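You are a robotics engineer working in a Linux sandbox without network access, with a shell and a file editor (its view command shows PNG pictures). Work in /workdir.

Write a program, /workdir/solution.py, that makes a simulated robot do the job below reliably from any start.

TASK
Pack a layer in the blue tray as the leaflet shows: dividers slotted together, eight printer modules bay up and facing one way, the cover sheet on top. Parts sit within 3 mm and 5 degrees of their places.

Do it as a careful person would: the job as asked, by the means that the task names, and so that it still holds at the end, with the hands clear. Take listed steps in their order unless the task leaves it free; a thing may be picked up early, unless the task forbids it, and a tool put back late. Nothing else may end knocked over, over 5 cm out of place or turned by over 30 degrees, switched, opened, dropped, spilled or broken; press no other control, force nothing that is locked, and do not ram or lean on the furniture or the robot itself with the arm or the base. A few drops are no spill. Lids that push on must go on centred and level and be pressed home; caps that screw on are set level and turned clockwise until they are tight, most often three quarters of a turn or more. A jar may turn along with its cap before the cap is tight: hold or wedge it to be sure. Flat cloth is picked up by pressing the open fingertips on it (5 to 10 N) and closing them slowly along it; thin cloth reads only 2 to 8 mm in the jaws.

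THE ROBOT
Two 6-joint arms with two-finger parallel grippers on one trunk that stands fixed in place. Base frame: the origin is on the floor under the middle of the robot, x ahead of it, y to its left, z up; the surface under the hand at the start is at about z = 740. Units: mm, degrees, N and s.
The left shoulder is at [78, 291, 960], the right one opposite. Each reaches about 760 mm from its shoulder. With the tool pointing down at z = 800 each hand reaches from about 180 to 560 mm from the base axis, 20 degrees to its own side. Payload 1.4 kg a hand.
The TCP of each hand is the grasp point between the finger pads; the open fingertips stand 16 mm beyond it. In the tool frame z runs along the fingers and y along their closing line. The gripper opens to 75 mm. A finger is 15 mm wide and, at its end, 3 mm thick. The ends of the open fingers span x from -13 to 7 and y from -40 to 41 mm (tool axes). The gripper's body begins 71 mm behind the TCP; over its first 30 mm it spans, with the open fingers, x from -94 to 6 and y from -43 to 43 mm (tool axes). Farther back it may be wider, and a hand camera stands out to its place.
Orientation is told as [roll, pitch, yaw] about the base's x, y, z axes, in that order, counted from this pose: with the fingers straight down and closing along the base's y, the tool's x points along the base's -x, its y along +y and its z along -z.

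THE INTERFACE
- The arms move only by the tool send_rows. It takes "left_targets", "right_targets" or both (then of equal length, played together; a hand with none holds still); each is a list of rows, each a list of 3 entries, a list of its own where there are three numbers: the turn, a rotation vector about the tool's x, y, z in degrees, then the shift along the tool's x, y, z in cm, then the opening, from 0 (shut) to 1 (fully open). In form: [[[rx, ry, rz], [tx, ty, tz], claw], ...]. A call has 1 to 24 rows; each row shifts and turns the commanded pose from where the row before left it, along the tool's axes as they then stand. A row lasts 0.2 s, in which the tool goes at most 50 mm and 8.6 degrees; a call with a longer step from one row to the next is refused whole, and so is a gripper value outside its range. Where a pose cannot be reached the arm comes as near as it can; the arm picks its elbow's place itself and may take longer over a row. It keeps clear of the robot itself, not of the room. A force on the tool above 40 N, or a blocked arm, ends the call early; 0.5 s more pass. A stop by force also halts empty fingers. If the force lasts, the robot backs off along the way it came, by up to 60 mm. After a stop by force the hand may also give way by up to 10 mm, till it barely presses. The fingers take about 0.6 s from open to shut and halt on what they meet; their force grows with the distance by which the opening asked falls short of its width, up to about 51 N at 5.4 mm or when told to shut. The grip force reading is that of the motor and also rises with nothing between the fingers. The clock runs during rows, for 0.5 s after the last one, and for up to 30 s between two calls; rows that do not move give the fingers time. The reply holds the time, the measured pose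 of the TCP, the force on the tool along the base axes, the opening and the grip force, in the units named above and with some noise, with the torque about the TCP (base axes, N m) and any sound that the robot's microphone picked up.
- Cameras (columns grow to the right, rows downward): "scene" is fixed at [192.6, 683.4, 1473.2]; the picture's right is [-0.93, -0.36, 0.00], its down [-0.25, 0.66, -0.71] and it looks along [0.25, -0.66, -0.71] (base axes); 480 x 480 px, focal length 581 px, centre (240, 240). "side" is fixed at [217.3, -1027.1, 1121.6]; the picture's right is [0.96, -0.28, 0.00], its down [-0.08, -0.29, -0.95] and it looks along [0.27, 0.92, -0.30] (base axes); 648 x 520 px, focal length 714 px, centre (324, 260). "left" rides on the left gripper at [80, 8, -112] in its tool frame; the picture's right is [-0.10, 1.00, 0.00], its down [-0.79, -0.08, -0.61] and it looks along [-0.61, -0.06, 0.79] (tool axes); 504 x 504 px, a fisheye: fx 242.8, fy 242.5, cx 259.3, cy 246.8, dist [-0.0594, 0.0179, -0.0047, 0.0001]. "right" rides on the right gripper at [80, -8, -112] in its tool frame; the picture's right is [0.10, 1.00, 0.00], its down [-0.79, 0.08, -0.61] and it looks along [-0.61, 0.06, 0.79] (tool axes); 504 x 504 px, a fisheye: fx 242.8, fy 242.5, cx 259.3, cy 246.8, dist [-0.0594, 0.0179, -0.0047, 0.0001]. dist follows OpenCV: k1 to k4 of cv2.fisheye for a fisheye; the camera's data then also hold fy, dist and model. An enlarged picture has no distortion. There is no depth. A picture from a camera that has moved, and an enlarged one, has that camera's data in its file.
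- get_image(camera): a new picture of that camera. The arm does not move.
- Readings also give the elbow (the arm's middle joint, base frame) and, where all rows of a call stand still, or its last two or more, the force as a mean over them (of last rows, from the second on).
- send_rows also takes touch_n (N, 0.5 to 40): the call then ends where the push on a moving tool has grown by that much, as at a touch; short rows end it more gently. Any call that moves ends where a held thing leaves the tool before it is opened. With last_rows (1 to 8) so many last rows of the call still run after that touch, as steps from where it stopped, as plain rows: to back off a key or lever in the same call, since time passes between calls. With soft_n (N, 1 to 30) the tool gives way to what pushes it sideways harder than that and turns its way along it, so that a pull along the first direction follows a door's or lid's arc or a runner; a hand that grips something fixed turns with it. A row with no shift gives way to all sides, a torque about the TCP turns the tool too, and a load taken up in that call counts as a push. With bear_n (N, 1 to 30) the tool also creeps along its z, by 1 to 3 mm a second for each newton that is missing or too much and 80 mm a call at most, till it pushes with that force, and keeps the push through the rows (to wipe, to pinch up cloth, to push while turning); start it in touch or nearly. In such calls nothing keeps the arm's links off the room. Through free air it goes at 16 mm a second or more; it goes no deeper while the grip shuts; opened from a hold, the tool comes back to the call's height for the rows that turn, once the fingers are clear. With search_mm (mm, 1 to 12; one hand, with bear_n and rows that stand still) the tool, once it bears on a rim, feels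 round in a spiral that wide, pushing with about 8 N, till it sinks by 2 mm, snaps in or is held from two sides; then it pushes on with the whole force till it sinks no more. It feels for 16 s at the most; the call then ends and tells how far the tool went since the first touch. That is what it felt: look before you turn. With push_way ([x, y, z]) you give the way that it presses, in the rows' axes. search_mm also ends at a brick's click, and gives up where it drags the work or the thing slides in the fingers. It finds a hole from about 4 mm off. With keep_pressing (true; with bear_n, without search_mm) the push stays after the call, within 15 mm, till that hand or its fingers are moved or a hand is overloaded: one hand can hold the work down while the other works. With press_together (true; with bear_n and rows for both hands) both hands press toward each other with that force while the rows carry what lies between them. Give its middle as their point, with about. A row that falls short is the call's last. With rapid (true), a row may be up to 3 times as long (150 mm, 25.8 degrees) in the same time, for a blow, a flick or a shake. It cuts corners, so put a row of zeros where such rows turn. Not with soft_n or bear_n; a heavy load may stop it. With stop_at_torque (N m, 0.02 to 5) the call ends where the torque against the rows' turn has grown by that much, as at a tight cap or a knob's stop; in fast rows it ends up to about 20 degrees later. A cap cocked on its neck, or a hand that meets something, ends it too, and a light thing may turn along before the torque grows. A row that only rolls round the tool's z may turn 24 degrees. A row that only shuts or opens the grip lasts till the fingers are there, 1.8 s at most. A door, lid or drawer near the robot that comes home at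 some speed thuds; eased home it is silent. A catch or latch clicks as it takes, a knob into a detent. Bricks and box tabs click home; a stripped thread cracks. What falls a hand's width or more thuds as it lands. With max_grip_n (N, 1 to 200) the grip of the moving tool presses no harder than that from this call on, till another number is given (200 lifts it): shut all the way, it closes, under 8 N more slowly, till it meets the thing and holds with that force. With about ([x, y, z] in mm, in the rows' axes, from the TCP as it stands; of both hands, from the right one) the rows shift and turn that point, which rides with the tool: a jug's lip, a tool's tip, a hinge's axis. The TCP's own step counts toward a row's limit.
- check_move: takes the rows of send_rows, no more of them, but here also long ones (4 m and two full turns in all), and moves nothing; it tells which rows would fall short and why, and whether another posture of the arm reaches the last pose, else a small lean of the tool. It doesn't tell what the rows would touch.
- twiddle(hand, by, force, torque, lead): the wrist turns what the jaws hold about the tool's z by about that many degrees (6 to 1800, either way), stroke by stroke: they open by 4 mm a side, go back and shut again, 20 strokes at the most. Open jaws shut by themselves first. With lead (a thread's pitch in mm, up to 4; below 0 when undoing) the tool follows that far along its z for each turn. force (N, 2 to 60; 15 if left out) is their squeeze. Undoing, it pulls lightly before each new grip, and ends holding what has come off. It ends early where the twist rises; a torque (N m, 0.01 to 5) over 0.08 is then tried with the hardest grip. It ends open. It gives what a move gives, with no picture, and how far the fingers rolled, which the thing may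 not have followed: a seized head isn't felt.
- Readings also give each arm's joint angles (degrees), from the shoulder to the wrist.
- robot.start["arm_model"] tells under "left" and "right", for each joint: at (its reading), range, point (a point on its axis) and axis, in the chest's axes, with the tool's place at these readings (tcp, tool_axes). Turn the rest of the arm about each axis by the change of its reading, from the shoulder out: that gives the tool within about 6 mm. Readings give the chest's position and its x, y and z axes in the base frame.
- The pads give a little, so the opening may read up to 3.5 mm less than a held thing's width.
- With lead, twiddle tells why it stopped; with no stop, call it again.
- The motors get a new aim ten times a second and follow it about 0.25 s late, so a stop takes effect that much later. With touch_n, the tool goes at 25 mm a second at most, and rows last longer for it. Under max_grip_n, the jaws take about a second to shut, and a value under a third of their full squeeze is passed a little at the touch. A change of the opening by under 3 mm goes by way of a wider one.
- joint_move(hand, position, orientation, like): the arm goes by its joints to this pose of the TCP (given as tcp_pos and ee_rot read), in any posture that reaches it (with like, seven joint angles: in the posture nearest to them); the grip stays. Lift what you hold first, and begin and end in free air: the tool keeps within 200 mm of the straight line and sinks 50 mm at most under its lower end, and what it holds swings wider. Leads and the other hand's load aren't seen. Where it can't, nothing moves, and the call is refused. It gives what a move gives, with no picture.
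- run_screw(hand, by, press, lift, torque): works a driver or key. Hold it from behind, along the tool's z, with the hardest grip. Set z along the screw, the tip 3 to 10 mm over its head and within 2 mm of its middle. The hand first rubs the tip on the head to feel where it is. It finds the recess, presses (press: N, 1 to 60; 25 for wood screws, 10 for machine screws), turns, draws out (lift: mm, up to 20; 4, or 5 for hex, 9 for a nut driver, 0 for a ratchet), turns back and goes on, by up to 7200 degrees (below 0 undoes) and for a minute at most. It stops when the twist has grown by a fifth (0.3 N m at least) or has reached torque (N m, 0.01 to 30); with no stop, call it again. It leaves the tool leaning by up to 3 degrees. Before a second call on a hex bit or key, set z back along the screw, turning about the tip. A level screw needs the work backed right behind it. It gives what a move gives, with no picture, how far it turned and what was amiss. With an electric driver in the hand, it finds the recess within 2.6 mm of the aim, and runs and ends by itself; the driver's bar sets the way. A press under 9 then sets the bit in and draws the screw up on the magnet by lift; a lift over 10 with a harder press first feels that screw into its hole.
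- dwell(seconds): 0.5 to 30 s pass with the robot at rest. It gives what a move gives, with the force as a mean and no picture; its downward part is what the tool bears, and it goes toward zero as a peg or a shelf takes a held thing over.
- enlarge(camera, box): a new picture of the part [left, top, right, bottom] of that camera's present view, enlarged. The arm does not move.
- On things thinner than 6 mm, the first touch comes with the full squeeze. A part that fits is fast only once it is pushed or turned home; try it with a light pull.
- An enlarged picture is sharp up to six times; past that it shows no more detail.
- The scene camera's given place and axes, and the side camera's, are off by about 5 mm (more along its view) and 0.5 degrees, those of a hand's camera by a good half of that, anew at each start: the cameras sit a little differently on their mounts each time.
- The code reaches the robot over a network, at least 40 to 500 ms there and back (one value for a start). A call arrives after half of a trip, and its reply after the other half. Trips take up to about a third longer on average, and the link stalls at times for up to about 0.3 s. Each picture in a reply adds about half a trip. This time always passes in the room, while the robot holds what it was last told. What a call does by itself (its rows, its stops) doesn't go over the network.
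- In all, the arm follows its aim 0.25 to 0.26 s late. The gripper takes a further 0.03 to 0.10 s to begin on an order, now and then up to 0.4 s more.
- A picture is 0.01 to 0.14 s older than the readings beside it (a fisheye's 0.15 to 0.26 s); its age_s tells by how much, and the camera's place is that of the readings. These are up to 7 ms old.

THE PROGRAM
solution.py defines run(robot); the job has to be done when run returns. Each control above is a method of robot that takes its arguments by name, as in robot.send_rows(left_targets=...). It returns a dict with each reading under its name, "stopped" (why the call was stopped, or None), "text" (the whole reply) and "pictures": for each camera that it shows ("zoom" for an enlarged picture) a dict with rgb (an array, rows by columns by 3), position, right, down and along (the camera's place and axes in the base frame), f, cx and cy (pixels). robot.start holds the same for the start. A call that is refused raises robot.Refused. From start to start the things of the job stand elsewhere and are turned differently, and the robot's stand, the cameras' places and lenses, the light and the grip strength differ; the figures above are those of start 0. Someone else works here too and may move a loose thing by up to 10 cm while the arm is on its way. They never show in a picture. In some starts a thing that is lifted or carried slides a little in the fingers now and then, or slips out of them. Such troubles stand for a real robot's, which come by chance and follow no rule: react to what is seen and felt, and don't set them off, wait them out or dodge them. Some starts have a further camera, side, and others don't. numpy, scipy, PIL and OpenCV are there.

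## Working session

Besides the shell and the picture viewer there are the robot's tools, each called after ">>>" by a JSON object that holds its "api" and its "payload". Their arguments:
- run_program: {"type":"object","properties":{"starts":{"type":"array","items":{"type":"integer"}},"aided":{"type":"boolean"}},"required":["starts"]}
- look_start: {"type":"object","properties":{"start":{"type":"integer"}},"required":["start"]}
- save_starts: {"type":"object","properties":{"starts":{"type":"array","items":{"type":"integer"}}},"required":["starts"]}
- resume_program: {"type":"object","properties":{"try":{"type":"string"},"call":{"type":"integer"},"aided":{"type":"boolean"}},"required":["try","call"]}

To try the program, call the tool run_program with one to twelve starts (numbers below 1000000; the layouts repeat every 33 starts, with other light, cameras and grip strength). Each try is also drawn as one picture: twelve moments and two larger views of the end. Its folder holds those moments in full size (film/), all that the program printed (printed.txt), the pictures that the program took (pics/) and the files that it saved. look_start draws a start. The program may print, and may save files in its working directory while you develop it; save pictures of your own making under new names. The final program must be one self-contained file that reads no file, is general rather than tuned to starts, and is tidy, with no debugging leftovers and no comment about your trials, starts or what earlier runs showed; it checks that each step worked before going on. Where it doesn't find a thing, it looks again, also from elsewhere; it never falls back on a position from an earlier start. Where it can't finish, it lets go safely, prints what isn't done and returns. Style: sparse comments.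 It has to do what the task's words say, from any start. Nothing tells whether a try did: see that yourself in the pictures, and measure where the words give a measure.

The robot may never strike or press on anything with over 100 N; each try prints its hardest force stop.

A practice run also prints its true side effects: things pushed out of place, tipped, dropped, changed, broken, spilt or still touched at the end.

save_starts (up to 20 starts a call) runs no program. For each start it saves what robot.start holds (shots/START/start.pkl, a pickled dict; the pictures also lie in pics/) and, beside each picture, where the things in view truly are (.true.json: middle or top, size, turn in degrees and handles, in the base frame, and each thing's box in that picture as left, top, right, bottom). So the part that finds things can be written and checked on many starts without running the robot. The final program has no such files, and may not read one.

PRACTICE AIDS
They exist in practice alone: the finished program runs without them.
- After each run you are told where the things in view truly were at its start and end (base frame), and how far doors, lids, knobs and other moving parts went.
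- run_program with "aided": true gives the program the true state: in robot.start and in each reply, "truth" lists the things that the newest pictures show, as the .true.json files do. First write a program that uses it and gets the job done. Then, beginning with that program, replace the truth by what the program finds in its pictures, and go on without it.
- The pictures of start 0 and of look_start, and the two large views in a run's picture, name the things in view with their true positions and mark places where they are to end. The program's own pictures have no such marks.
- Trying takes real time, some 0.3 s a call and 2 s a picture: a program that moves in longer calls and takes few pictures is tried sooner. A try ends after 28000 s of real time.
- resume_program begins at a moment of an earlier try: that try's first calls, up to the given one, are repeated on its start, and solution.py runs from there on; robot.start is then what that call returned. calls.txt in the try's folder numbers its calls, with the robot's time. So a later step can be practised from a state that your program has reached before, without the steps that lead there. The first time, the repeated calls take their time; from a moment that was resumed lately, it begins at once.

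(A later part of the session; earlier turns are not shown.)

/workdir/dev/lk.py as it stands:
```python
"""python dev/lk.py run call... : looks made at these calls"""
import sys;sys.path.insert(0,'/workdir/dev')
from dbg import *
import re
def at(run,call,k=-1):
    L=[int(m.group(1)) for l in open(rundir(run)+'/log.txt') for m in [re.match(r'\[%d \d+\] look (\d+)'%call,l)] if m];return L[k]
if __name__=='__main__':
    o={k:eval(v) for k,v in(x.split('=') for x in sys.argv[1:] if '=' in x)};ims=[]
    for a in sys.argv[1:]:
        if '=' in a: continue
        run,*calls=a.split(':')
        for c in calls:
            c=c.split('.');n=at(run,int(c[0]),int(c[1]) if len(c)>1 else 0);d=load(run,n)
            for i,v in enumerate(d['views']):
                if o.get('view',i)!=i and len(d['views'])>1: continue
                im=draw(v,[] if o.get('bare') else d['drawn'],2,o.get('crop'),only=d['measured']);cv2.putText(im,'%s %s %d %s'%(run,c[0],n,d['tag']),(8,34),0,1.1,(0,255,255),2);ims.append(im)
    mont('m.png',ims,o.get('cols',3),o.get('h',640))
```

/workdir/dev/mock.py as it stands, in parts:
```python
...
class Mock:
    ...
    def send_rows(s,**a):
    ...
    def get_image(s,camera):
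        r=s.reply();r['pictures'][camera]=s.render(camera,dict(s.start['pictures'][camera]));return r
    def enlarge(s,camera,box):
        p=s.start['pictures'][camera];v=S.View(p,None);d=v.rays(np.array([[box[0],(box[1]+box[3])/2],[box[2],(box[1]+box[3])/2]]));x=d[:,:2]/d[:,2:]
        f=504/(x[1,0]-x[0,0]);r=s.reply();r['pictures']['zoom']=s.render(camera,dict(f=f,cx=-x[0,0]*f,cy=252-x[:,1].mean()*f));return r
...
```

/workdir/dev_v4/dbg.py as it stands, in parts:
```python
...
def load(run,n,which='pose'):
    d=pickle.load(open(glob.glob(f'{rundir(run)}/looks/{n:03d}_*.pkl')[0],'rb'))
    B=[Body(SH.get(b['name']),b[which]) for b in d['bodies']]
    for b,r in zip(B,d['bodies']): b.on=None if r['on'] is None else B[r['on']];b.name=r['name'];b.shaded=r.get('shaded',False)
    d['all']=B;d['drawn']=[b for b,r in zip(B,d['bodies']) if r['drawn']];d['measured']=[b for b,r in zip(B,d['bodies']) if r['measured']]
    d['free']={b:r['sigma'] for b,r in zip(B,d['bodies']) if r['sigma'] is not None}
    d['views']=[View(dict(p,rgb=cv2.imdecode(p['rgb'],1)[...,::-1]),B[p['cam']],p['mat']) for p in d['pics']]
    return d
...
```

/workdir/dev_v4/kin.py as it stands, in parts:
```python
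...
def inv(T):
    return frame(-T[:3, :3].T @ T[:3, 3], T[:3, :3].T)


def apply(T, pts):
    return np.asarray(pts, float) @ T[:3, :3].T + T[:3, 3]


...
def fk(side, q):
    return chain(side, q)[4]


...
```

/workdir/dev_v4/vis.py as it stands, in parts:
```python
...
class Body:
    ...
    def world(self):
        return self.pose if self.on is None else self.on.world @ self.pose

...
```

```bash
cd /workdir && cat > dev/x5.py <<'E'
import re,sys
for s in (132,135,138,142,145,149,151,154,156,159,161,163):
    L=open(f'/workdir/runs/020_start{s}/log.txt').read().split('\n');out=[];last=None
    for i,l in enumerate(L):
        if 'MOVE' in l: m=l.split();out.append('\n   %s %s %s c%s |'%(m[4][0],m[5],l.split('grip')[1].split()[0],l.split('grip')[1].split()[1][:4]));last=None
        m=re.match(r'\[(\d+) \d+\] look \d+ (held|watch|packed)',l)
        if m and m.group(1)!=last and 'MODULE' in L[i+1]:
            last=m.group(1);v=[float(x) for x in re.findall(r'-?\d+\.\d*',L[i+1])]
            out.append('%s%d(%.0f,%.0f)'%(m.group(2)[0],100*min(v[:2]),sum(x*x for x in v[3:6])**.5,sum(x*x for x in v[6:9])**.5))
    print(s,*out)
E
python dev/x5.py | cut -c1-200
```

```text
132 
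   r cell 3.5 c1.0 | h88(1,1) h69(1,1) w94(0,0) w94(0,0) w94(0,0) w94(0,0) w94(0,0) w94(0,0) p95(0,0) 
   r cell 1.6 c8.0 | h88(1,2) h94(2,4) w82(0,1) w82(1,1) w81(1,1) w80(1,2) w80(1,2) w82(1,2) p56(4,0) 
   r cell 3.5 c0.0 | p95(0,0) h81(2,0) h62(0,0) w94(0,0) w91(0,0) w94(0,0) w92(0,0) p95(0,0) 
   l cell 3.5 c2.8 | h93(1,0) h85(0,0) w40(0,0) h68(0,0) w68(0,0) w39(0,1) h50(0,0) 
   l cell 3.5 c2.8 | h94(1,0) h71(0,0) w41(0,0) h41(0,0) 
   l cell 3.5 c2.8 | h94(1,0) h69(0,0) w42(0,0) h45(0,0) 
   l cell 3.5 c2.8 | h94(1,0) h72(0,0) w48(1,2) h44(0,0) w51(0,0) w37(1,3) h52(0,0) 
   l cell 3.5 c2.8 | h94(1,0) h75(0,0) w56(0,2) w50(0,1) h44(0,0) w54(1,0) w54(0,1) w34(0,1) h54(0,0) w62(0,1) w44(0,0) h25(2,1) w57(0,0) w39(0,1)
135 
   r cell 3.5 c2.0 | h86(1,0) h75(0,0) w89(0,1) w89(0,1) w86(0,1) w86(0,1) w85(0,1) w86(0,1) p92(1,1) 
   l relay 3.5 c0.0 | h75(3,2) h96(0,0) 
   r cell 3.5 c2.0 | h94(1,0) h66(0,0) w88(0,1) w87(0,1) w90(0,1) w86(0,1) p38(0,0) 
   l cell 3.5 c9.4 | h80(1,0) h55(2,3) w35(0,0) h56(0,1) w43(1,0) w64(1,2) h61(0,1) w80(0,0) w35(0,0) h70(0,1) w77(1,2) w35(0,0) 
   l cell 3.5 c0 | h88(0,1) w35(0,0) h62(1,1) w49(0,0) w32(0,0) h52(2,5) w41(1,0) w44(2,3) h59(0,0) w70(1,2) w35(0,0) 
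   l cell 3.5 c0 | h81(1,0) w35(0,0) h64(0,0) w47(1,0) w35(0,0) h60(0,0) w38(1,1) w35(0,0) h66(0,0) w44(1,0) w35(0,0) 
   l cell 3.5 c0 | h88(1,1) w35(0,0) h61(0,1) w46(1,0) w63(1,2) h63(0,0) w82(0,0) w35(0,0) h73(1,1) w55(1,0) w35(0,0) 
   l cell 3.5 c0 | h86(1,1) w36(1,1) h59(0,0) w49(0,0) w35(0,0) h56(0,0) w53(1,0) w63(1,2) h68(0,1) w78(0,1) w35(0,0)
138 
   r cell 3.5 c1.0 | h86(1,0) h97(0,0) w94(0,1) w94(0,1) p95(5,0) 
   r cell 3.5 c2.0 | 
   r cell 3.5 c2.0 | p86(0,0) h64(3,5) h76(0,1) w57(0,1) 
   r cell 3.1 c0 | h84(0,1) w66(0,1) 
   r cell 3.1 c0 | h76(0,1) w42(0,1) 
   r cell 3.1 c0 | h84(0,1) w75(0,1)
142 
   r cell 3.5 c2.8 | h37(4,13) h87(0,1) w80(0,1) w86(0,1) p96(1,1) 
   r cell 1.6 c10.5 | h74(2,6) h90(1,3) w93(0,1) w93(0,1) p91(4,3) 
   r cell 3.5 c2.8 | p95(0,0) h73(1,0) h89(0,0) w54(0,0) w57(0,0) w56(0,0) w57(0,0) p95(1,0) 
   l cell 3.5 c9.4 | h72(1,1) h78(0,1) w35(1,2) h68(0,0) w67(1,0) w35(0,1) h45(5,11) 
   l cell 3.5 c9.4 | h57(1,1) h68(0,1) w35(0,0) h65(0,1) w61(1,0) w32(0,1) h61(0,0) w63(1,0) w35(0,1) h33(3,9) 
   l cell 3.5 c9.4 | h67(1,1) h74(0,0) w39(0,0) h68(0,1) w62(0,1) w35(0,1) h59(0,1) w41(1,3) w50(0,0) h56(0,3) w81(0,1) w26(0,0) 
   l cell 3.4 c0 | h68(1,4) w35(0,0) h66(0,1) w68(1,0) w36(0,0) h66(0,0) w66(0,0) w36(0,1) h69(0,0) w65(0,0) w34(1,3) 
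   l cell 3.4 c0 | h71(0,1) w33(0,2) h66(0,1) w68(0,0) w36(0,1) h70(0,0) w72(0,0) w32(0,1) h62(0,0) w66(0,1) w39(0,0)
145 
   r cell 3.5 c2.0 | h96(0,0) h85(0,0) w74(1,3) w92(0,0) w42(0,0) h73(0,0) w69(0,0) w75(0,2) w66(0,1) p96(0,0) 
   l cell 3.5 c9.4 | 
   l cell 3.5 c9.4 | 
   l cell 3.5 c9.4 | 
   l cell 3.5 c9.4 | 
   l cell 3.5 c9.4 |
149 
   r cell 3.5 c2.0 | h96(1,1) h73(0,0) w92(0,1) w92(0,1) p95(3,0) 
   r cell 3.5 c2.0 | p95(0,0) h74(2,1) h74(0,0) w91(0,1) w91(0,1) w90(0,1) w88(0,1) p96(2,0) 
   r cell 3.5 c2.0 | p96(0,0) h74(1,1) h74(0,0) w92(0,1) w92(0,1) w92(0,1) w91(0,1) w91(0,1) w90(0,1) p96(0,0) 
   r cell 3.5 c2.0 | h96(1,0) h69(0,0) w91(0,1) w89(0,1) p96(3,1) 
   r cell 3.5 c2.0 | p94(0,0) h65(1,0) h91(4,12) w85(0,1) w88(0,1) p91(4,0) 
   r cell 3.5 c2.0 | p90(0,0) h63(0,1) h68(0,0) w88(0,1) w88(0,1) w87(0,2) w83(0,1) p94(6,1) 
   r cell 3.5 c2.0 | p88(0,0) h62(0,0) h67(0,0) w92(0,2) w92(0,1) w91(0,2) w92(0,2) p52(1,2) 
   r cell 3.5 c9.4 | h80(2,1) h82(0,0) w30(0,1) h79(0,1) w78(0,0) w28(1,1) h79(0,0) w78(0,0) w26(0,1) h79(0,0) w73(0,0) w26(1,1) 
   r cell 3.4 c0 | h85(0,1) w26(0,1) h78(0,1) w78(0,0) w26(0,1) h79(0,0) w79(0,0) w26(1,1) h79(0,0) w80(0,0) w26(1,1) 
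   r cell 3.4 c0 | h85(0,1) w26(0,1) h79(0,1) w80(0,0) w26(1,1) h81(0,0) w80(0,0) w26(1,2) h79(0,0) w79(0,0) w26(1,1) 
   r cell 3.4 c0 | h84(0,1) w26(0,1) h80(0,1) w74(0,0) w26(1,1) h80(0,0) w77(0,0) w26(1,2) h79(0,0) w77(0,0) w30(1,1) 
   r cell 3.4 c0 | h86(0,1) w26(0,1) h79(0,1) w74(0,0) w30(1,2) h81(0,0) w75(0,0) w26(1,2) h79(0,0) w77(0,0) w30(1,1)
151 
   r cell 3.5 c1.0 | h96(1,0) h70(0,0) w94(0,1) w94(0,1) p96(3,0) 
   r cell 3.5 c0.0 | p95(0,0) h94(1,0) h94(0,0) w94(0,1) w94(0,1) p54(1,0) 
   r cell 15.0 c3.0 | h62(1,1) h94(1,1) w83(0,0) w82(0,1) w82(0,1) w82(0,1) w82(0,1) w81(0,1) p88(1,0) 
   r cell 15.0 c3.0 | h93(1,1) h92(0,1) w83(0,1) w83(0,1) w83(0,1) w84(0,1) w81(0,1) w84(0,1) w83(0,1) w83(0,1) p88(0,0) 
   r cell 15.0 c4.0 | h69(1,1) h94(2,4) w92(0,0) w90(0,0) p59(1,0) 
   l relay 3.5 c0.0 | h88(1,1) h96(0,0) 
   r cell 3.5 c0.0 | h86(1,1) h68(0,1) w80(0,2) w80(0,2) w67(0,2) w74(0,2) p85(0,1) 
   l relay 3.5 c2.8 | h62(3,1) h52(1,1) 
   r cell 3.5 c0.0 | h96(2,0) h87(0,0) w94(0,1) w94(0,1) w94(0,1) w94(0,2) p90(0,0) 
   r cell 1.6 c10.8 | h89(1,1) h91(2,3) w89(1,1) w89(1,1) p92(1,0)
154 
   r cell 3.5 c0.0 | h93(1,0) h88(0,0) w92(0,1) w83(0,1) p94(0,1) 
   r cell 3.5 c1.0 | h57(1,1) h94(1,2) w94(0,1) w94(0,1) w93(0,1) w93(0,1) w93(0,1) w93(0,1) p95(0,0) 
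   r cell 15.0 c4.0 | h68(2,1) h95(1,2) w96(0,1) 
   r cell 16.9 c0 | h95(0,1) w96(0,1) w96(0,1) w96(0,1) 
   r cell 16.8 c0 | h94(1,1) w96(0,1) w96(0,1) w96(0,1) w96(0,1) p83(0,0) 
   l cell 3.5 c1.0 | h93(0,0) h79(0,0) w92(0,0) w92(0,0) p93(1,0) 
   r cell 1.6 c10.8 | h83(1,1) h80(1,2) w53(1,0) w53(1,1) p83(1,0) 
   l relay 3.5 c1.0 | 
   r cell 15.0 c9.4 | h71(4,4) h85(1,1) w56(0,2) w56(0,2) p65(0,0) 
   l cell 3.5 c2.8 | h75(1,0) h76(1,0) w79(0,0) w77(0,0) w79(0,0) w82(0,1) w79(0,0) w80(0,0) p63(1,0) 
   r cell 3.5 c0.0 | p91(0,0) h92(1,1) h80(0,0) w83(0,2) w94(0,2) p90(1,0) 
   l cell 3.5 c2.5 | h95(3,1) h86(0,0) w87(0,1) w87(0,0) p95(4,0) 
   l cell 3.5 c0.0 | p95(0,0) h74(0,1) h74(0,0) w93(0,1) w93(0,1) w92(0,0) w92(0,1) w92(0,0) w93(0,0) w92(0,0) w93(0,0) p93(1,1) p84(1,0) p95(0,0) p94(1,0) p96(0,0) p96(0,0) p91(1,0) p95(0,0) p89(0,0)
156 
   r cell 3.5 c0.0 | h6(2,0) 
   r cell 3.5 c2.0 | h89(2,0) h77(0,0) w91(0,0) w93(0,1) p92(1,1) 
   r cell 15.0 c4.0 | h96(3,2) h96(0,1) w93(1,1) w93(1,1) p88(0,0) 
   l cell 3.5 c2.0 | h92(1,0) h68(0,0) w87(0,0) w87(0,0) w87(0,0) w87(0,0) p63(4,0) 
   r cell 3.5 c1.0 | p94(1,1) h90(1,0) h68(0,0) w93(0,0) w88(0,0) w93(0,0) w92(0,0) p96(0,0) 
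   l cell 3.5 c0.0 | h84(1,1) h97(1,1) w93(0,0) 
   l cell 3.7 c0 | h96(0,0) w93(1,1) 
   l cell 3.7 c0 | h94(0,1) w93(1,1) 
   l cell 3.6 c0 | h63(1,2) w93(0,0) 
   l cell 3.6 c0 | h97(1,0) w81(1,2)
159 
   r cell 3.5 c0.0 | h98(1,0) h98(0,0) w94(0,0) w94(0,0) w94(0,0) w94(0,0) w94(0,0) w94(0,0) w94(0,0) w94(0,0) p95(1,0) 
   r cell 3.5 c1.0 | p96(1,1) h87(2,0) h86(0,0) w93(0,0) w93(0,0) p92(0,0) 
   r cell 3.5 c1.0 | h90(0,0) h86(0,0) w93(0,0) w93(0,0) w93(0,0) w92(0,0) p96(3,0) 
   r cell 3.5 c1.0 | p93(0,0) h95(1,0) h88(0,0) w93(0,0) w93(0,0) w93(0,0) w93(0,0) w93(0,0) w93(0,0) w93(0,0) w93(0,0) p96(5,0) 
   r cell 3.5 c1.0 | p87(0,0) h95(1,0) h92(0,0) w93(0,0) w93(0,0) w93(0,0) w93(0,0) w93(0,0) w93(0,0) w93(0,0) w93(0,0) p95(0,0) 
   r cell 3.5 c1.0 | p94(0,0) h93(1,0) h86(0,0) w93(0,0) w93(0,0) p96(0,0) 
   r cell 3.5 c1.0 | h94(1,0) h68(0,0) w57(0,1) w73(0,1) w71(0,1) w68(0,1) w65(0,1) w64(1,1) p64(2,2) 
   r cell 3.5 c1.0 | p95(0,0) h82(1,0) h75(0,0) w93(0,0) w93(0,0) w93(0,0) w93(0,0) w93(0,0) w93(0,0) p95(2,0) 
   r cell 3.5 c1.0 | p93(0,0) h77(1,0) h77(0,0) w93(0,0) w93(0,0) w93(0,0) w93(0,0) p95(0,0) 
   r cell 3.5 c2.8 | h89(2,1) h86(1,0) w55(0,0) w56(0,0) w47(0,0) h78(0,0) w76(0,0) w50(0,0) w56(0,0) p95(1,1) 
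   r cell 3.5 c2.0 | h85(2,0) h93(0,1) w66(0,0) 
   r cell 3.1 c0 | h92(0,0) w74(0,0) w74(0,0) 
   r cell 3.1 c0 | h83(0,0) w66(0,0) w74(0,0) 
   r cell 3.1 c0 | h87(0,1) w74(0,0) w62(0,0) 
   r cell 3.1 c0 | h92(0,0) w74(0,0) w74(0,0)
161 
   r cell 3.5 c1.0 | h96(1,0) h93(0,0) w93(0,1) w93(0,1) w90(0,1) w91(0,1) p95(1,0) 
   r cell 1.6 c9.0 | h59(3,3) h94(1,2) w81(0,0) w84(0,0) p94(1,0) 
   l cell 3.5 c9.4 | h70(1,2) h76(0,1) w42(0,0) h63(0,0) w66(1,0) w39(0,0) h71(0,0) w63(1,0) w39(0,0) h73(0,0) w67(0,0) w39(0,0) 
   l cell 3.5 c0 | h80(0,1) w39(0,0) h71(0,1) w66(1,0) w39(0,0) h65(0,0) w61(0,0) w39(0,1) h69(0,0) w63(1,0) w39(0,0) 
   l cell 3.5 c0 | h69(0,0) w39(0,0) h64(0,0) w56(1,0) w39(0,1) h46(0,1) w64(0,0) w35(0,0) h64(2,4) w39(0,0) w39(0,0) 
   l cell 3.5 c0 | h63(0,0) w39(0,0) h71(0,0) w57(1,0) w39(0,0) h68(0,0) w65(0,0) w39(0,0) h48(3,4) w50(0,0) w50(0,0)
163 
   r cell 15.0 c3.0 | h90(2,2) h95(0,1) w95(0,1) w95(0,1) p96(1,0) 
   r cell 15.0 c4.0 | 
   r cell 15.0 c3.0 | h82(1,1) h93(0,1) w82(0,0) w82(0,0) p89(0,0) 
   r cell 15.0 c4.0 | h93(3,4) h96(0,1) w93(0,1) w93(0,1) p94(1,0) 
   l cell 3.5 c2.0 | h68(1,1) h68(0,0) w85(0,0) 
   l cell 3.4 c0 | h69(0,1) w85(0,0) 
   l cell 3.3 c0 | h51(0,0) w32(0,1) h52(2,1) w49(1,0) w37(0,1) h68(0,0) w65(0,1) w33(0,1) h76(0,1) w68(0,1) w80(1,2) w77(1,2) p96(4,2) 
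   r cell 1.6 c14.4 | h79(1,1) h84(1,2) w61(1,1) 
   r cell 2.1 c0 | h83(1,3) w51(1,1) 
   r cell 2.3 c0 | h83(1,1) w61(0,1) 
   r cell 2.3 c0 | h86(0,1) w61(1,1) 
   r cell 2.2 c0 | h87(0,1) w62(1,2)
```

```bash
cd /workdir && W=190 ./lg 20 149 'STEP module 1' 62 | grep -v "held\|at module"; W=190 ./lg 20 159 'STEP module 2' 45 | grep -v "held\|at module"
```

```text
[282 400] STEP module 1
[282 400] MOVE 0 right cell 2.0 [385.78 32.66 756.59] -93.26 grip 3.5 2.0 [628.92 -381.04 760.]
[293 420] gripped 3.6 [2.01 -1.24 0.96 0.35 0.1 -0.29]
[303 433] watch [-2.05 -0.64 2.99 1.07 -0.25 0.07] in hand [-0.02 -0.19 -0.27 1.3 -0.1 0.] [0.92 0.92 0.96] [0.9 0.91 0.89]
[309 440] watch [-0.3 0.92 2.24 1.25 -0.54 -0.06] in hand [-0.01 -0.15 -0.19 0.91 0.04 -0.15] [0.92 0.92 0.96] [0.86 0.88 0.91]
[315 447] packed 0 [2.21 1.36 0.11 0.38 -0.12 0.21] moved [3.12 0.38] [0.95 0.95 0.96] [125. 36. 20.]/0/0
[315 447] MOVE 0 right cell 2.0 [628.65 -382. 760.11] -82.18 grip 3.5 2.0 [627.01 -379.99 760.]
[324 459] gripped 3.5 [0.06 -0.21 0. 0.25 -0.07 0.01]
[335 473] watch [-3.6 -1.26 4.05 0.92 0.16 0.3] in hand [0. -0.13 -0.2 0.93 -0.04 -0.12] [0.92 0.91 0.94] [0.93 0.92 0.88]
[341 480] watch [1.75 -0.08 1.15 1.46 -1.16 -0.06] in hand [-0.01 -0.16 -0.25 1.18 -0.13 -0.1] [0.92 0.91 0.94] [0.91 0.92 0.91]
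[344 482] watch [-2.09 2.41 4.19 0.24 0.45 0.25] in hand [0.01 -0.15 -0.23 1.04 -0.05 -0.16] [0.92 0.9 0.94] [0.87 0.92 0.85]
[348 486] watch [1.16 -0.12 0.6 -0.18 -0.8 0.81] in hand [-0.03 -0.18 -0.29 1.42 -0.1 -0.12] [0.92 0.88 0.91] [0.93 0.91 0.91]
[354 493] packed 0 [2.98 -0.36 0.13 0.38 -0.1 1.02] moved [1.78 -0.27] [0.96 0.98 0.99] [126. 35. 20.]/1/0
[354 493] MOVE 0 right cell 2.0 [627.06 -381.93 760.13] -81.28 grip 3.5 2.0 [627.03 -378.93 760.]
[364 506] gripped 3.5 [-2.03 -0.46 0.14 -0.24 -0.11 0.01]
[375 519] watch [-0.62 -1.36 2.94 0.96 0. 0.19] in hand [0. -0.18 -0.27 1.17 -0.14 -0.08] [0.92 0.92 0.96] [0.94 0.92 0.94]
[381 525] watch [1.5 -1.12 0.63 0.91 -0.55 -0.4] in hand [-0.03 -0.15 -0.28 1.22 -0.02 -0.21] [0.92 0.92 0.95] [0.91 0.91 0.95]
[384 528] watch [-2.01 0.07 3.7 -0.27 0.35 0.4] in hand [-0.01 -0.16 -0.26 1.04 -0.02 -0.21] [0.92 0.92 0.95] [0.88 0.9 0.88]
[389 533] watch [1.78 2.05 3.03 0.32 -0.61 0.1] in hand [-0.02 -0.18 -0.29 1.2 -0.13 -0.1] [0.92 0.91 0.94] [0.87 0.94 0.9]
[392 535] watch [-0.9 0.39 4.63 0.09 0.08 0.14] in hand [-0.02 -0.18 -0.3 1.2 -0.14 -0.11] [0.92 0.91 0.94] [0.9 0.92 0.87]
[398 542] watch [1.01 -0.42 1.29 0.29 -0.46 -0.35] in hand [-0.05 -0.18 -0.32 1.43 -0.03 -0.17] [0.92 0.9 0.94] [0.91 0.92 0.91]
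[404 549] packed 0 [0.94 -0.45 0.14 0.41 -0.1 -0.21] moved [0.01 -0.05] [0.96 0.98 0.99] [124. 34. 20.]/0/0
[404 549] STEP module 2
[404 549] MOVE 1 right cell 2.0 [472.8 36.2 755.49] -89.31 grip 3.5 2.0 [616.02 -298.04 760.]
[410 560] gripped 3.6 [1.45 -0.46 0.78 -0.11 0. -0.16]
[421 574] watch [0.55 -1.1 3.23 1.08 -0.16 -0.06] in hand [-0.04 -0.15 -0.25 1.1 -0.16 -0.05] [0.92 0.91 0.95] [0.86 0.83 0.95]
[427 581] watch [0.43 0.63 0.05 1.59 -0.21 0.41] in hand [-0.04 -0.2 -0.31 1.45 -0.18 0.04] [0.92 0.89 0.93] [0.82 0.86 0.94]
[433 589] packed 1 [3.99 1.53 0.14 0.41 -0.1 -0.24] moved [3.36 0.89] [0.96 0.96 0.97] [125. 35. 20.]/0/0 [46. 37. 20.]/0/0
[433 589] MOVE 1 right cell 2.0 [618.84 -299.41 760.14] -82.37 grip 3.5 2.0 [616.77 -295.66 760.]
[442 601] gripped 3.3 [1.58 0.18 0.48 -0.01 0.54 0.09]
[453 615] watch [0.66 -3.97 0.4 0.58 -0.41 -0.06] in hand [0. -0.22 -0.3 1.08 -0.11 0.01] [0.93 0.85 0.88] [0.87 0.88 0.96]
[459 622] watch [-0.51 -0.48 -0.03 1.8 -0.09 0.5] in hand [0.01 -0.23 -0.3 1.15 -0.05 0.03] [0.92 0.88 0.92] [0.83 0.9 0.95]
[465 629] packed 1 [3.68 0.18 0.14 0.4 -0.12 0.45] moved [4.31 0.93] [0.95 0.91 0.93] [125. 34. 20.]/0/0 [45. 35. 20.]/0/0
[465 629] MOVE 1 right cell 2.0 [617.51 -297.46 760.14] -81.6 grip 3.5 2.0 [616.83 -293.83 760.]
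[474 641] gripped 3.6 [1.77 -0.05 0.96 -0.09 0.36 -0.]
[487 657] watch [0.83 -3.11 1.47 1.1 -0.17 -0.04] in hand [-0.07 -0.17 -0.3 1.42 -0.06 0.05] [0.92 0.88 0.91] [0.84 0.87 0.94]
[493 664] watch [-1.63 0.09 0.47 1.73 0.89 0.5] in hand [-0.06 -0.14 -0.25 1.17 -0.06 0.02] [0.92 0.88 0.92] [0.78 0.86 0.92]
[496 666] watch [1.88 -2.85 0.97 0.27 -0.56 -0.54] in hand [-0.11 -0.17 -0.35 1.58 -0.15 0.02] [0.92 0.87 0.9] [0.87 0.86 0.97]
[502 673] watch [-1.3 0.07 -0.07 1.14 -0.01 0.77] in hand [-0.09 -0.13 -0.25 1.39 -0.22 0.05] [0.86 0.83 0.87] [0.81 0.87 0.93]
[508 680] packed 1 [3.91 1.49 0.13 0.38 -0.11 0.08] moved [5.68 0.75] [0.95 0.94 0.95] [124. 34. 20.]/0/0 [44. 36. 20.]/0/0
[508 680] MOVE 1 right cell 2.0 [618.16 -295.8 760.13] -81.86 grip 3.5 2.0 [616.13 -292.14 760.]
[518 693] gripped 3.3 [-1.97 -1.15 -1.14 0.04 -0.49 0.07]
[354 546] STEP module 2
[354 546] MOVE 1 right cell 1.0 [316.99 -81.89 756.94] 53.28 grip 3.5 1.0 [561.43 -335.05 760.]
[360 560] gripped 3.3 [-0.51 -0.45 0.07 0.04 -0.04 -0.09]
[370 576] watch [0.29 -0.14 3.02 -0.25 -0.06 0.13] in hand [0.01 -0.03 -0.13 0.2 -0.09 -0.06] [0.93 0.97 0.99] [0.88 0.87 0.93]
[373 578] watch [-0.04 1.68 2.26 -0.06 -0.03 0.14] in hand [0. -0.02 -0.13 0.17 -0.1 -0.08] [0.93 0.97 0.99] [0.87 0.82 0.94]
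[376 581] watch [-0.06 0.77 1.46 -0.21 0. -0.01] in hand [-0.01 0. -0.13 0.12 -0.12 -0.11] [0.93 0.97 0.99] [0.87 0.82 0.93]
[381 588] watch [0.01 0.76 0.3 -0.33 0. -0.2] in hand [-0.02 0.01 -0.12 0.07 -0.12 -0.11] [0.92 0.97 0.99] [0.87 0.79 0.93]
[387 596] packed 1 [3.13 1.16 0.13 0.12 -0.13 -0.31] moved [3. 0.27] [0.96 0.98 0.98] [44. 36. 20.]/0/0 [124. 35. 20.]/-1/0
[387 596] MOVE 1 right cell 1.0 [563.42 -334.6 760.13] -97.24 grip 3.5 1.0 [562.65 -331.36 760.]
[396 610] gripped 3.5 [-0.94 0.21 0.55 -0.07 -0.07 0.07]
[406 622] watch [0.53 1.38 4.91 0.13 -0.19 0.04] in hand [-0.04 0.02 -0.1 0.18 -0.05 -0.12] [0.93 0.97 0.99] [0.85 0.9 0.92]
[412 630] watch [0.36 1.63 1.38 0. -0.09 -0.34] in hand [-0.04 0.03 -0.09 0.12 -0.03 -0.09] [0.93 0.97 0.99] [0.87 0.9 0.94]
[415 633] watch [-0.73 0.21 3.5 -0.04 0.2 0.32] in hand [-0.04 0.04 -0.09 0.11 -0.03 -0.11] [0.93 0.97 0.99] [0.85 0.9 0.93]
[421 640] watch [1.9 1.49 0.81 0.11 -0.53 -0.77] in hand [-0.05 0.02 -0.09 0.12 -0.04 -0.11] [0.93 0.97 0.99] [0.86 0.9 0.94]
[424 643] watch [-0.92 0.8 3.32 -0.02 0.22 0.2] in hand [-0.05 0.03 -0.1 0.14 -0.03 -0.1] [0.93 0.97 0.99] [0.87 0.9 0.93]
[428 648] watch [1.16 1.28 2.65 0.19 -0.38 -0.25] in hand [-0.06 0.04 -0.09 0.1 -0.05 -0.13] [0.93 0.97 0.99] [0.85 0.9 0.92]
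[431 651] watch [-1.74 0.84 1.99 0.06 0.48 0.41] in hand [-0.02 0.03 -0.09 0.1 -0.02 -0.06] [0.93 0.97 0.99] [0.87 0.9 0.94]
[437 658] watch [-0.35 1.82 0.61 0.33 0.03 -0.22] in hand [-0.02 0.02 -0.09 0.11 -0.03 -0.1] [0.93 0.96 0.98] [0.84 0.9 0.93]
[443 666] packed 1 [4.16 2.97 0.14 0.14 -0.15 -0.31] moved [4.95 1.15] [0.96 0.98 0.98] [45. 38. 20.]/-1/0 [124. 36. 20.]/-1/0
[443 666] MOVE 1 right cell 1.0 [565.9 -333.73 760.14] -96.88 grip 3.5 1.0 [563.43 -329.26 760.]
[452 680] gripped 3.3 [-1.28 0.2 0.12 -0.23 -0.14 0.12]
[462 692] watch [0.76 1.34 3.31 0.26 -0.07 -0.02] in hand [-0.05 -0.02 -0.12 0.28 -0.04 -0.11] [0.93 0.97 0.99] [0.81 0.9 0.91]
[468 700] watch [0.9 2.1 0.49 0.25 -0.12 -0.21] in hand [-0.06 0.03 -0.11 0.3 -0.05 -0.13] [0.93 0.97 0.99] [0.8 0.9 0.9]
[471 703] watch [0.47 0.79 5.78 0.14 0. -0.04] in hand [-0.08 0.02 -0.12 0.28 -0.05 -0.13] [0.93 0.97 0.99] [0.85 0.92 0.93]
[476 709] watch [0.7 1.7 0.85 -0.02 -0.1 0.44] in hand [-0.04 -0.01 -0.12 0.33 0. -0.05] [0.93 0.97 0.99] [0.81 0.9 0.9]
[479 712] watch [0.89 0.04 3.13 -0.15 -0.05 -0.09] in hand [-0.06 -0.03 -0.13 0.34 0.03 -0.07] [0.93 0.97 0.99] [0.84 0.9 0.92]
[482 715] watch [-0.72 3.16 1.58 0.23 0.41 0.11] in hand [-0.03 -0.01 -0.11 0.23 0.01 -0.04] [0.93 0.97 0.99] [0.78 0.9 0.89]
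[485 718] watch [1.71 -0.21 3.87 0. -0.29 -0.32] in hand [-0.08 -0.03 -0.14 0.33 0.02 -0.1] [0.93 0.97 0.99] [0.84 0.91 0.92]
[491 725] watch [0.73 2.23 1.28 0.04 -0.19 -0.1] in hand [-0.06 0.03 -0.11 0.29 -0.08 -0.16] [0.93 0.97 0.99] [0.79 0.9 0.89]
[497 734] packed 1 [0.89 2.75 0.1 0.1 -0.11 0.01] moved [0.03 0.21] [0.95 0.99 0.99] [42. 38. 20.]/0/0 [124. 36. 20.]/-1/0
[497 734] MOVE 1 right cell 1.0 [566.3 -331.32 760.1] -96.67 grip 3.5 1.0 [563.68 -330.12 760.]
[505 746] gripped 3.3 [-2.46 1.21 -0.79 -0.22 -0.53 0.03]
[516 759] watch [1.17 0.69 3.04 0.21 -0.16 -0.08] in hand [-0.07 -0.03 -0.19 0.21 -0.04 -0.12] [0.93 0.96 0.98] [0.83 0.9 0.92]
```

```bash
cd /workdir && cat > dev/x6.py <<'E'
import sys,pickle,re;sys.path.insert(0,'/workdir/dev')
from arm import *
def moves(run):
    out=[];f=open(f'/workdir/runs/{run}/moves.pkl','rb')
    while True:
        try: out.append(pickle.load(f))
        except EOFError: return out
for s in sys.argv[1:]:
    M=moves('020_start'+s)
    mv=[l.split('moved')[1].split(']')[0] for l in open(f'/workdir/runs/020_start{s}/log.txt') if ' packed ' in l and 'moved' in l]
    k=0
    for i,(side,n,free,start,last,q,way,bias,fr) in enumerate(M[:-2]):
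        tip=lambda q:apply(fk(side,q),[0,0,16])
        if n==1 and not free and np.abs(start-last).max()<1e-6 and M[i+1][1]==3 and tip(q)[1]<20 and tip(q)[0]>400:
            R=fk(side,q)[:3,1]*[1,1,0];R*=-np.sign(R[1]);a=tip(start);b=M[i+1];c=M[i+2]
            print(s,side,a.round(),'relax %.1f open %.1f lift %.1f (goal %.1f) up %.1f'%tuple((tip(x)-a)@R for x in(q,b[3],b[5],b[4],c[5])),'dq',b[5]-b[3],'want',b[4]-b[3],'way',b[6].astype(int),mv[k] if k<len(mv) else '');k+=1
E
python dev/x6.py 149 159 138 154
```

```text
149 right [ 505. -285.  751.] relax -0.7 open -0.7 lift -4.6 (goal -0.5) up -7.2 dq [ 0.06 -2.77 -1.74  3.77  0.   -0.02] want [ 0.01 -2.63 -1.43  4.12  0.01 -0.01] way [ 0 -1 -1  1  0  0]  [3.12 0.38
149 right [ 615. -348.  767.] relax -0.7 open 0.9 lift 1.2 (goal 0.9) up 1.0 dq [ 0.01 -1.32 -0.93  2.   -0.01  0.03] want [-0.   -1.25 -1.    2.25  0.01  0.  ] way [ 0 -1 -1  1  0  0]  [ 1.78 -0.27
149 right [ 612. -348.  767.] relax 0.1 open 1.8 lift 3.1 (goal 1.8) up 2.9 dq [-0.01 -1.43 -1.16  1.89 -0.07  0.15] want [-0.   -1.21 -1.05  2.25  0.01  0.  ] way [ 0 -1 -1  1  0  0]  [ 0.01 -0.05
149 right [ 615. -345.  769.] relax -0.1 open -0.2 lift 0.6 (goal -0.1) up 0.6 dq [ 0.   -1.46 -1.56  2.12  0.08 -0.06] want [ 0.   -1.21 -1.05  2.25  0.01 -0.  ] way [ 0 -1 -1  1  0  0]  [3.36 0.89
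149 right [ 604. -266.  766.] relax 0.5 open 2.4 lift 3.0 (goal 2.4) up 3.4 dq [-0.05 -1.8  -0.61  2.   -0.    0.1 ] want [-0.   -1.34 -0.91  2.25  0.01  0.  ] way [ 0 -1 -1  1  0  0]  [4.31 0.93
149 right [ 600. -265.  766.] relax -0.1 open 1.9 lift 2.0 (goal 1.8) up 2.3 dq [ 0.02 -1.35 -1.14  1.88 -0.01 -0.03] want [ 0.   -1.36 -0.89  2.25  0.01 -0.  ] way [ 0 -1 -1  1  0  0]  [5.68 0.75
149 right [ 601. -262.  765.] relax -1.5 open 1.7 lift 2.1 (goal 1.7) up 1.2 dq [-0.   -1.44 -0.37  1.41 -0.06  0.08] want [ 0.01 -1.36 -0.9   2.24  0.01 -0.  ] way [ 0 -1 -1  1  0  0]  [0. 0.
149 right [ 604. -261.  769.] relax 0.1 open 0.2 lift 0.2 (goal 0.1) up -0.7 dq [-0.01 -1.64 -0.43  2.31 -0.03 -0.03] want [ 0.   -1.32 -0.95  2.26 -0.   -0.  ] way [ 0 -1 -1  1  0  0] 
159 right [ 544. -385.  769.] relax -0.3 open 0.3 lift -0.7 (goal 0.2) up -0.5 dq [ 0.12 -1.12 -1.75  2.19  0.01 -0.06] want [ 0.   -1.01 -1.32  2.33  0.02 -0.  ] way [ 0 -1 -1  1  0  0]  [0.44 0.98
159 right [ 540. -450.  767.] relax -0.2 open 0.3 lift 1.0 (goal 0.3) up 1.3 dq [-0.02 -1.   -1.41  2.19 -0.09  0.01] want [-0.01 -1.25 -1.02  2.27  0.03  0.01] way [ 0 -1 -1  1  0  0]  [0.26 0.21
159 right [ 557. -303.  768.] relax 0.3 open 1.7 lift 2.7 (goal 1.7) up 2.8 dq [-0.1  -1.18 -1.19  2.29 -0.11  0.  ] want [-0.   -1.33 -0.96  2.28  0.    0.  ] way [ 0 -1 -1  1  0  0]  [3.   0.27
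159 right [ 560. -301.  767.] relax -0.8 open 1.3 lift 2.4 (goal 1.3) up 2.2 dq [-0.12 -1.58 -0.61  1.95 -0.03  0.01] want [-0.   -1.35 -0.93  2.27 -0.    0.  ] way [ 0 -1 -1  1  0  0]  [4.95 1.15
159 right [ 561. -299.  768.] relax 0.1 open 0.2 lift -0.7 (goal 0.2) up -0.5 dq [ 0.06 -1.61 -0.71  1.9   0.02 -0.02] want [-0.01 -1.32 -0.96  2.27  0.    0.01] way [ 0 -1 -1  1  0  0]  [0.03 0.21
159 right [ 559. -299.  770.] relax 0.1 open 0.3 lift 0.8 (goal 0.2) up -0.8 dq [-0.11 -1.39 -0.96  2.07  0.08  0.01] want [-0.   -1.32 -0.98  2.29  0.02  0.  ] way [ 0 -1 -1  1  0  0]  [0.04 0.37
159 right [ 568. -216.  769.] relax 0.2 open 2.8 lift 1.3 (goal 2.8) up -0.2 dq [ 0.08 -1.62 -1.23  2.28 -0.19 -0.02] want [-0.01 -1.6  -0.71  2.3   0.    0.01] way [ 0 -1 -1  1  0  0]  [3.72 1.54
159 right [ 571. -217.  767.] relax -0.4 open 0.8 lift -0.3 (goal 0.8) up -1.0 dq [ 0.07 -1.37 -1.07  1.83 -0.12  0.  ] want [-0.   -1.21 -1.05  2.25  0.    0.  ] way [ 0 -1 -1  1  0  0]  [1.86 0.68
159 right [ 571. -216.  769.] relax 0.2 open 0.2 lift -0.7 (goal 0.3) up -0.8 dq [ 0.09 -1.71 -0.61  1.89 -0.04 -0.02] want [-0.01 -1.21 -1.05  2.26  0.    0.01] way [ 0 -1 -1  1  0  0]  [0.1  0.46
159 right [ 582. -134.  768.] relax -0.2 open 0.3 lift -0.0 (goal 0.4) up -0.8 dq [-0.02 -1.74 -0.86  2.36 -0.08  0.01] want [-0.01 -1.62 -0.57  2.18  0.    0.01] way [ 0 -1 -1  1  0  0]  [0.36 0.48
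138 right [ 497. -325.  749.] relax -0.0 open -0.3 lift -3.1 (goal 0.1) up -5.1 dq [ 0.03 -2.85 -1.83  4.2   0.02 -0.05] want [ 0.01 -2.7  -1.42  4.2  -0.   -0.01] way [ 0 -1 -1  1  0  0]  [4.95 0.92
138 right [ 600. -385.  769.] relax -0.7 open 1.0 lift 1.6 (goal 1.0) up 1.6 dq [-0.06 -1.03 -1.02  2.08 -0.05 -0.02] want [ 0.   -1.04 -1.25  2.29  0.   -0.  ] way [ 0 -1 -1  1  0  0] 
154 right [ 494. -351.  766.] relax 0.9 open 0.6 lift 0.7 (goal 0.7) up -0.6 dq [-0.05 -1.73 -0.49  2.05 -0.02  0.02] want [-0.   -1.32 -1.01  2.3  -0.    0.  ] way [ 0 -1 -1  1  0  0]  [0.1  0.29
154 right [ 455. -210.  767.] relax 0.1 open 0.1 lift 0.6 (goal 0.1) up 1.3 dq [-0.07 -1.67 -0.61  2.08  0.02 -0.02] want [ 0.   -1.31 -0.96  2.24 -0.01 -0.  ] way [ 0 -1 -1  1  0  0]  [-0.03 -0.37
154 right [ 473. -157.  766.] relax 0.3 open -0.1 lift -1.1 (goal -0.3) up -2.8 dq [-0.07 -1.58 -0.67  1.83  0.    0.03] want [-0.01 -1.24 -1.03  2.23 -0.01  0.01] way [ 0 -1 -1  1  0  0]  [ 0.11 -0.05
154 left [420. -46. 768.] relax 0.4 open 0.5 lift -1.3 (goal 0.4) up -2.1 dq [-0.02 -1.05 -0.56  1.91  0.07 -0.  ] want [ 0.   -1.18 -1.08  2.24  0.02 -0.  ] way [ 0 -1 -1  1  0  0]  [-0.36  0.81
154 right [ 422. -258.  770.] relax -0.0 open 1.3 lift -0.1 (goal 1.1) up -0.8 dq [ 0.11 -1.63 -1.    2.59 -0.03 -0.12] want [ 0.03 -1.72 -0.66  2.35  0.01 -0.03] way [ 0 -1 -1  1  0  0]  [-0.46 -0.6 
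```

```bash
cd /workdir && cat > dev/x7.py <<'E'
import sys;sys.path.insert(0,'/workdir/dev')
from lk import *
for run,pairs in (('20_149',((309,315),(427,433),(459,465),(502,508))),('20_159',((381,387),(437,443)))):
  for a,b in pairs:
    for c in (a,b):
        d=load(run,at(run,c,0));tr=[t for t in d['truth'] if 'layer tray' in t['name']][0]
        M=[x for x in d['measured'] if x.name=='MODULE'][0];T=[x for x in d['measured'] if x.name=='TRAY'][0]
        m=min((t for t in d['truth'] if 'printer' in t['name']),key=lambda t:np.linalg.norm(t['centre']-M.world[:3,3]))
        s=''
        if c==a: s='tip in module %s'%apply(inv(M.pose),[0,0,16])
        print(run,c,'tray',tr['centre'],tr['yaw'],'module',m['centre'],m['yaw'],'| est tray',T.world[:2,3],'mod',M.world[:3,3],s)
E
python dev/x7.py; python dev/lk.py 20_149:427:433:502:508 view=1 cols=2 h=700 bare=1
```

```text
20_149 309 tray [571.0, -264.0, 751.0] 97.0 module [623.0, -381.0, 762.0] -82.0 | est tray [ 577.09 -264.6 ] mod [ 628.93 -381.47  762.24] tip in module [-33.23  -6.49   7.01]
20_149 315 tray [570.0, -263.0, 751.0] 98.0 module [623.0, -382.0, 760.0] -82.0 | est tray [ 576.01 -262.72] mod [ 628.65 -382.    760.11] 
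20_149 427 tray [570.0, -262.0, 751.0] 98.0 module [612.0, -298.0, 760.0] -82.0 | est tray [ 577.33 -261.86] mod [ 618.2  -298.13  760.05] tip in module [-33.21  -5.87   7.41]
20_149 433 tray [570.0, -260.0, 751.0] 98.0 module [613.0, -300.0, 760.0] -82.0 | est tray [ 576.49 -259.84] mod [ 618.84 -299.41  760.14] 
20_149 459 tray [570.0, -260.0, 751.0] 98.0 module [611.0, -296.0, 760.0] -82.0 | est tray [ 577.55 -261.32] mod [ 617.2  -296.8   759.97] tip in module [-33.2   -8.35   7.53]
20_149 465 tray [570.0, -258.0, 751.0] 98.0 module [611.0, -298.0, 760.0] -82.0 | est tray [ 576.49 -258.07] mod [ 617.51 -297.46  760.14] 
20_149 502 tray [570.0, -258.0, 751.0] 98.0 module [611.0, -293.0, 760.0] -81.0 | est tray [ 576.83 -260.35] mod [ 616.88 -295.02  759.93] tip in module [-33.12  -7.31   6.98]
20_149 508 tray [570.0, -256.0, 751.0] 98.0 module [612.0, -295.0, 760.0] -82.0 | est tray [ 575.73 -256.46] mod [ 618.16 -295.8   760.13] 
20_159 381 tray [528.0, -292.0, 751.0] -97.0 module [559.0, -337.0, 760.0] -98.0 | est tray [ 532.36 -287.84] mod [ 562.8  -332.93  760.3 ] tip in module [-33.13  -7.77   7.9 ]
20_159 387 tray [529.0, -290.0, 751.0] -97.0 module [559.0, -338.0, 760.0] -97.0 | est tray [ 532.84 -286.44] mod [ 563.42 -334.6   760.13] 
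20_159 437 tray [529.0, -290.0, 751.0] -97.0 module [561.0, -335.0, 760.0] -98.0 | est tray [ 532.72 -287.35] mod [ 564.46 -332.08  760.61] tip in module [-33.15  -6.58   6.63]
20_159 443 tray [529.0, -288.0, 751.0] -97.0 module [561.0, -337.0, 760.0] -98.0 | est tray [ 533.35 -284.52] mod [ 565.9  -333.73  760.14] 
```

View /workdir/m.png

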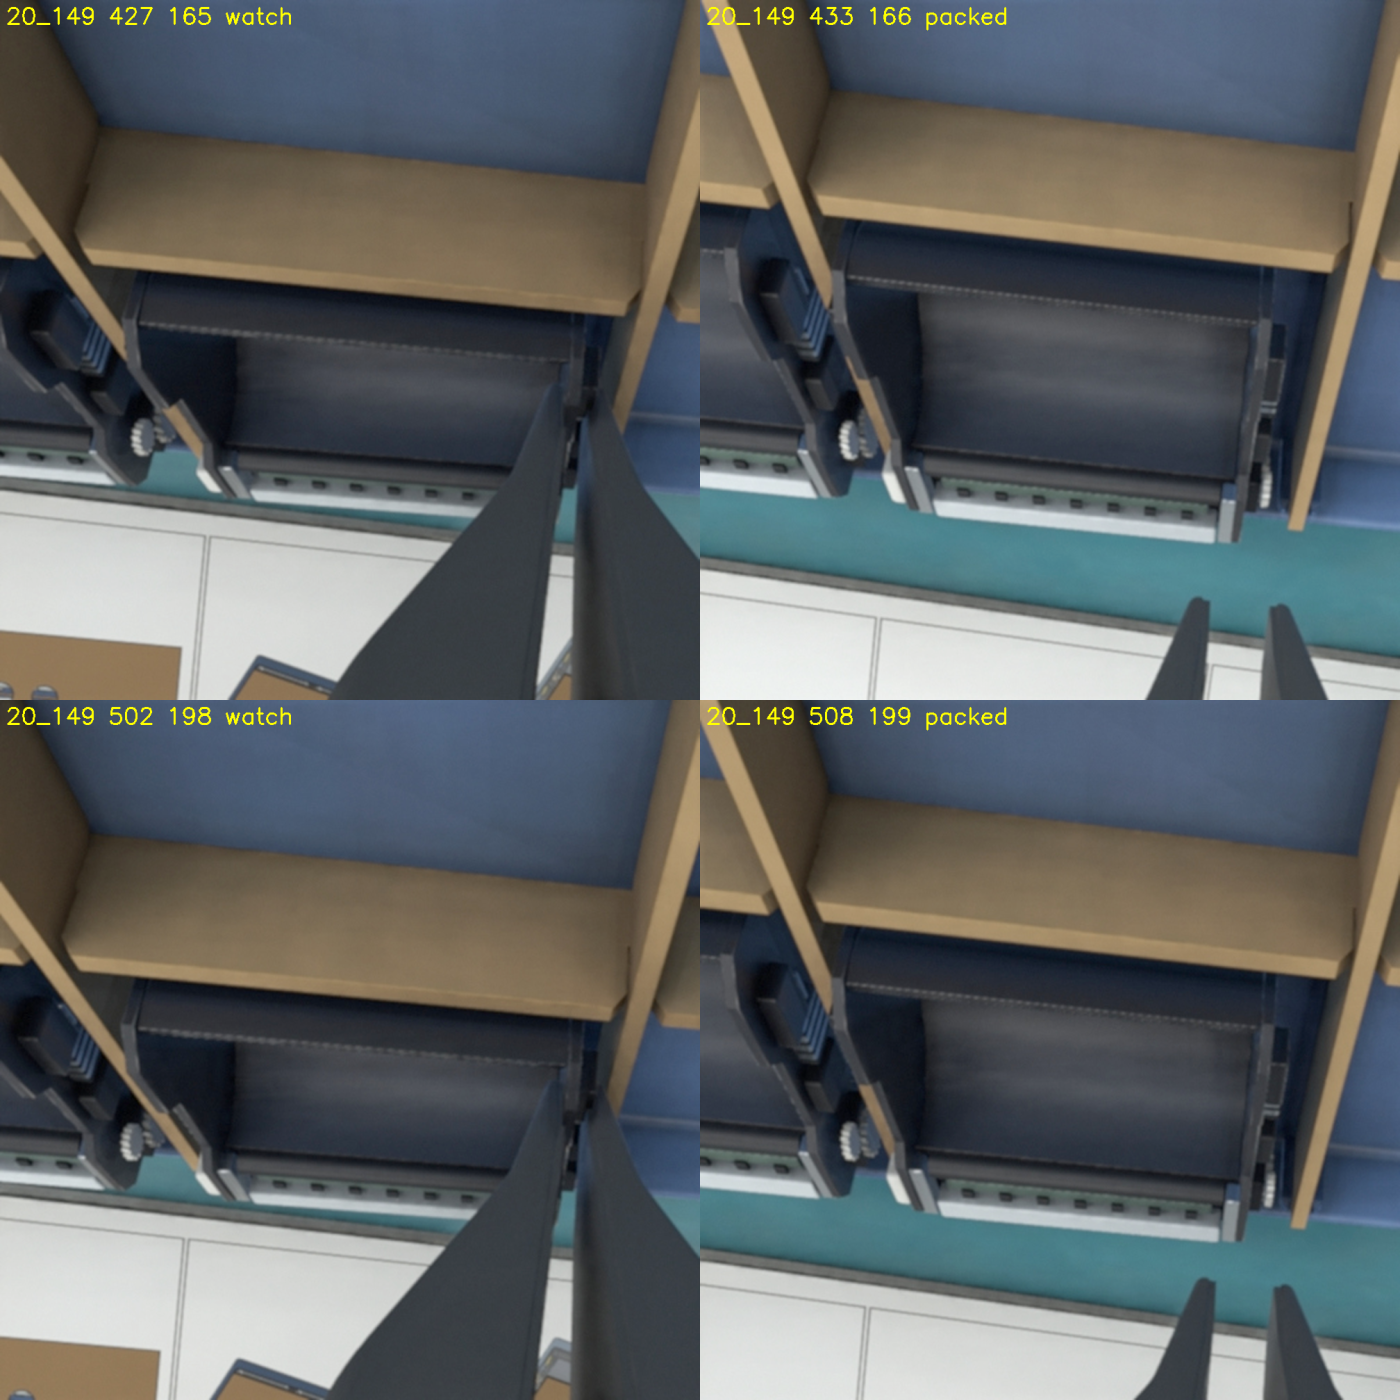

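```bash
cd /workdir && cp solution.py solution_run020.py && cat > solution.py <<'E'
import numpy as np
def show(tag, r):
    T = r.get('truth') or []
    tr = [(t['centre'], t['yaw']) for t in T if 'layer tray' in t['name']]
    m = [(t['centre'], t['tilt']) for t in T if 'printer' in t['name'] and abs(t['centre'][0]-612) < 15 and abs(t['centre'][1]+298) < 15]
    print(tag, round(r['clock'], 1), r['right_tcp_pos'], r['right_width'], r['right_grasp_force'], r['right_force'], tr, m)
def run(robot):
    z = [0, 0, 0]
    show('start', robot.get_image(camera='right'))
    show('a', robot.enlarge(camera='right', box=[200, 150, 320, 270]))
    for w in (6.8, 10.0, 13.2):
        show('open %s' % w, robot.send_rows(right_targets=[[z, z, w / 75]]))
        show('  ', robot.enlarge(camera='right', box=[200, 150, 320, 270]))
E
```

```text
(no output)
```

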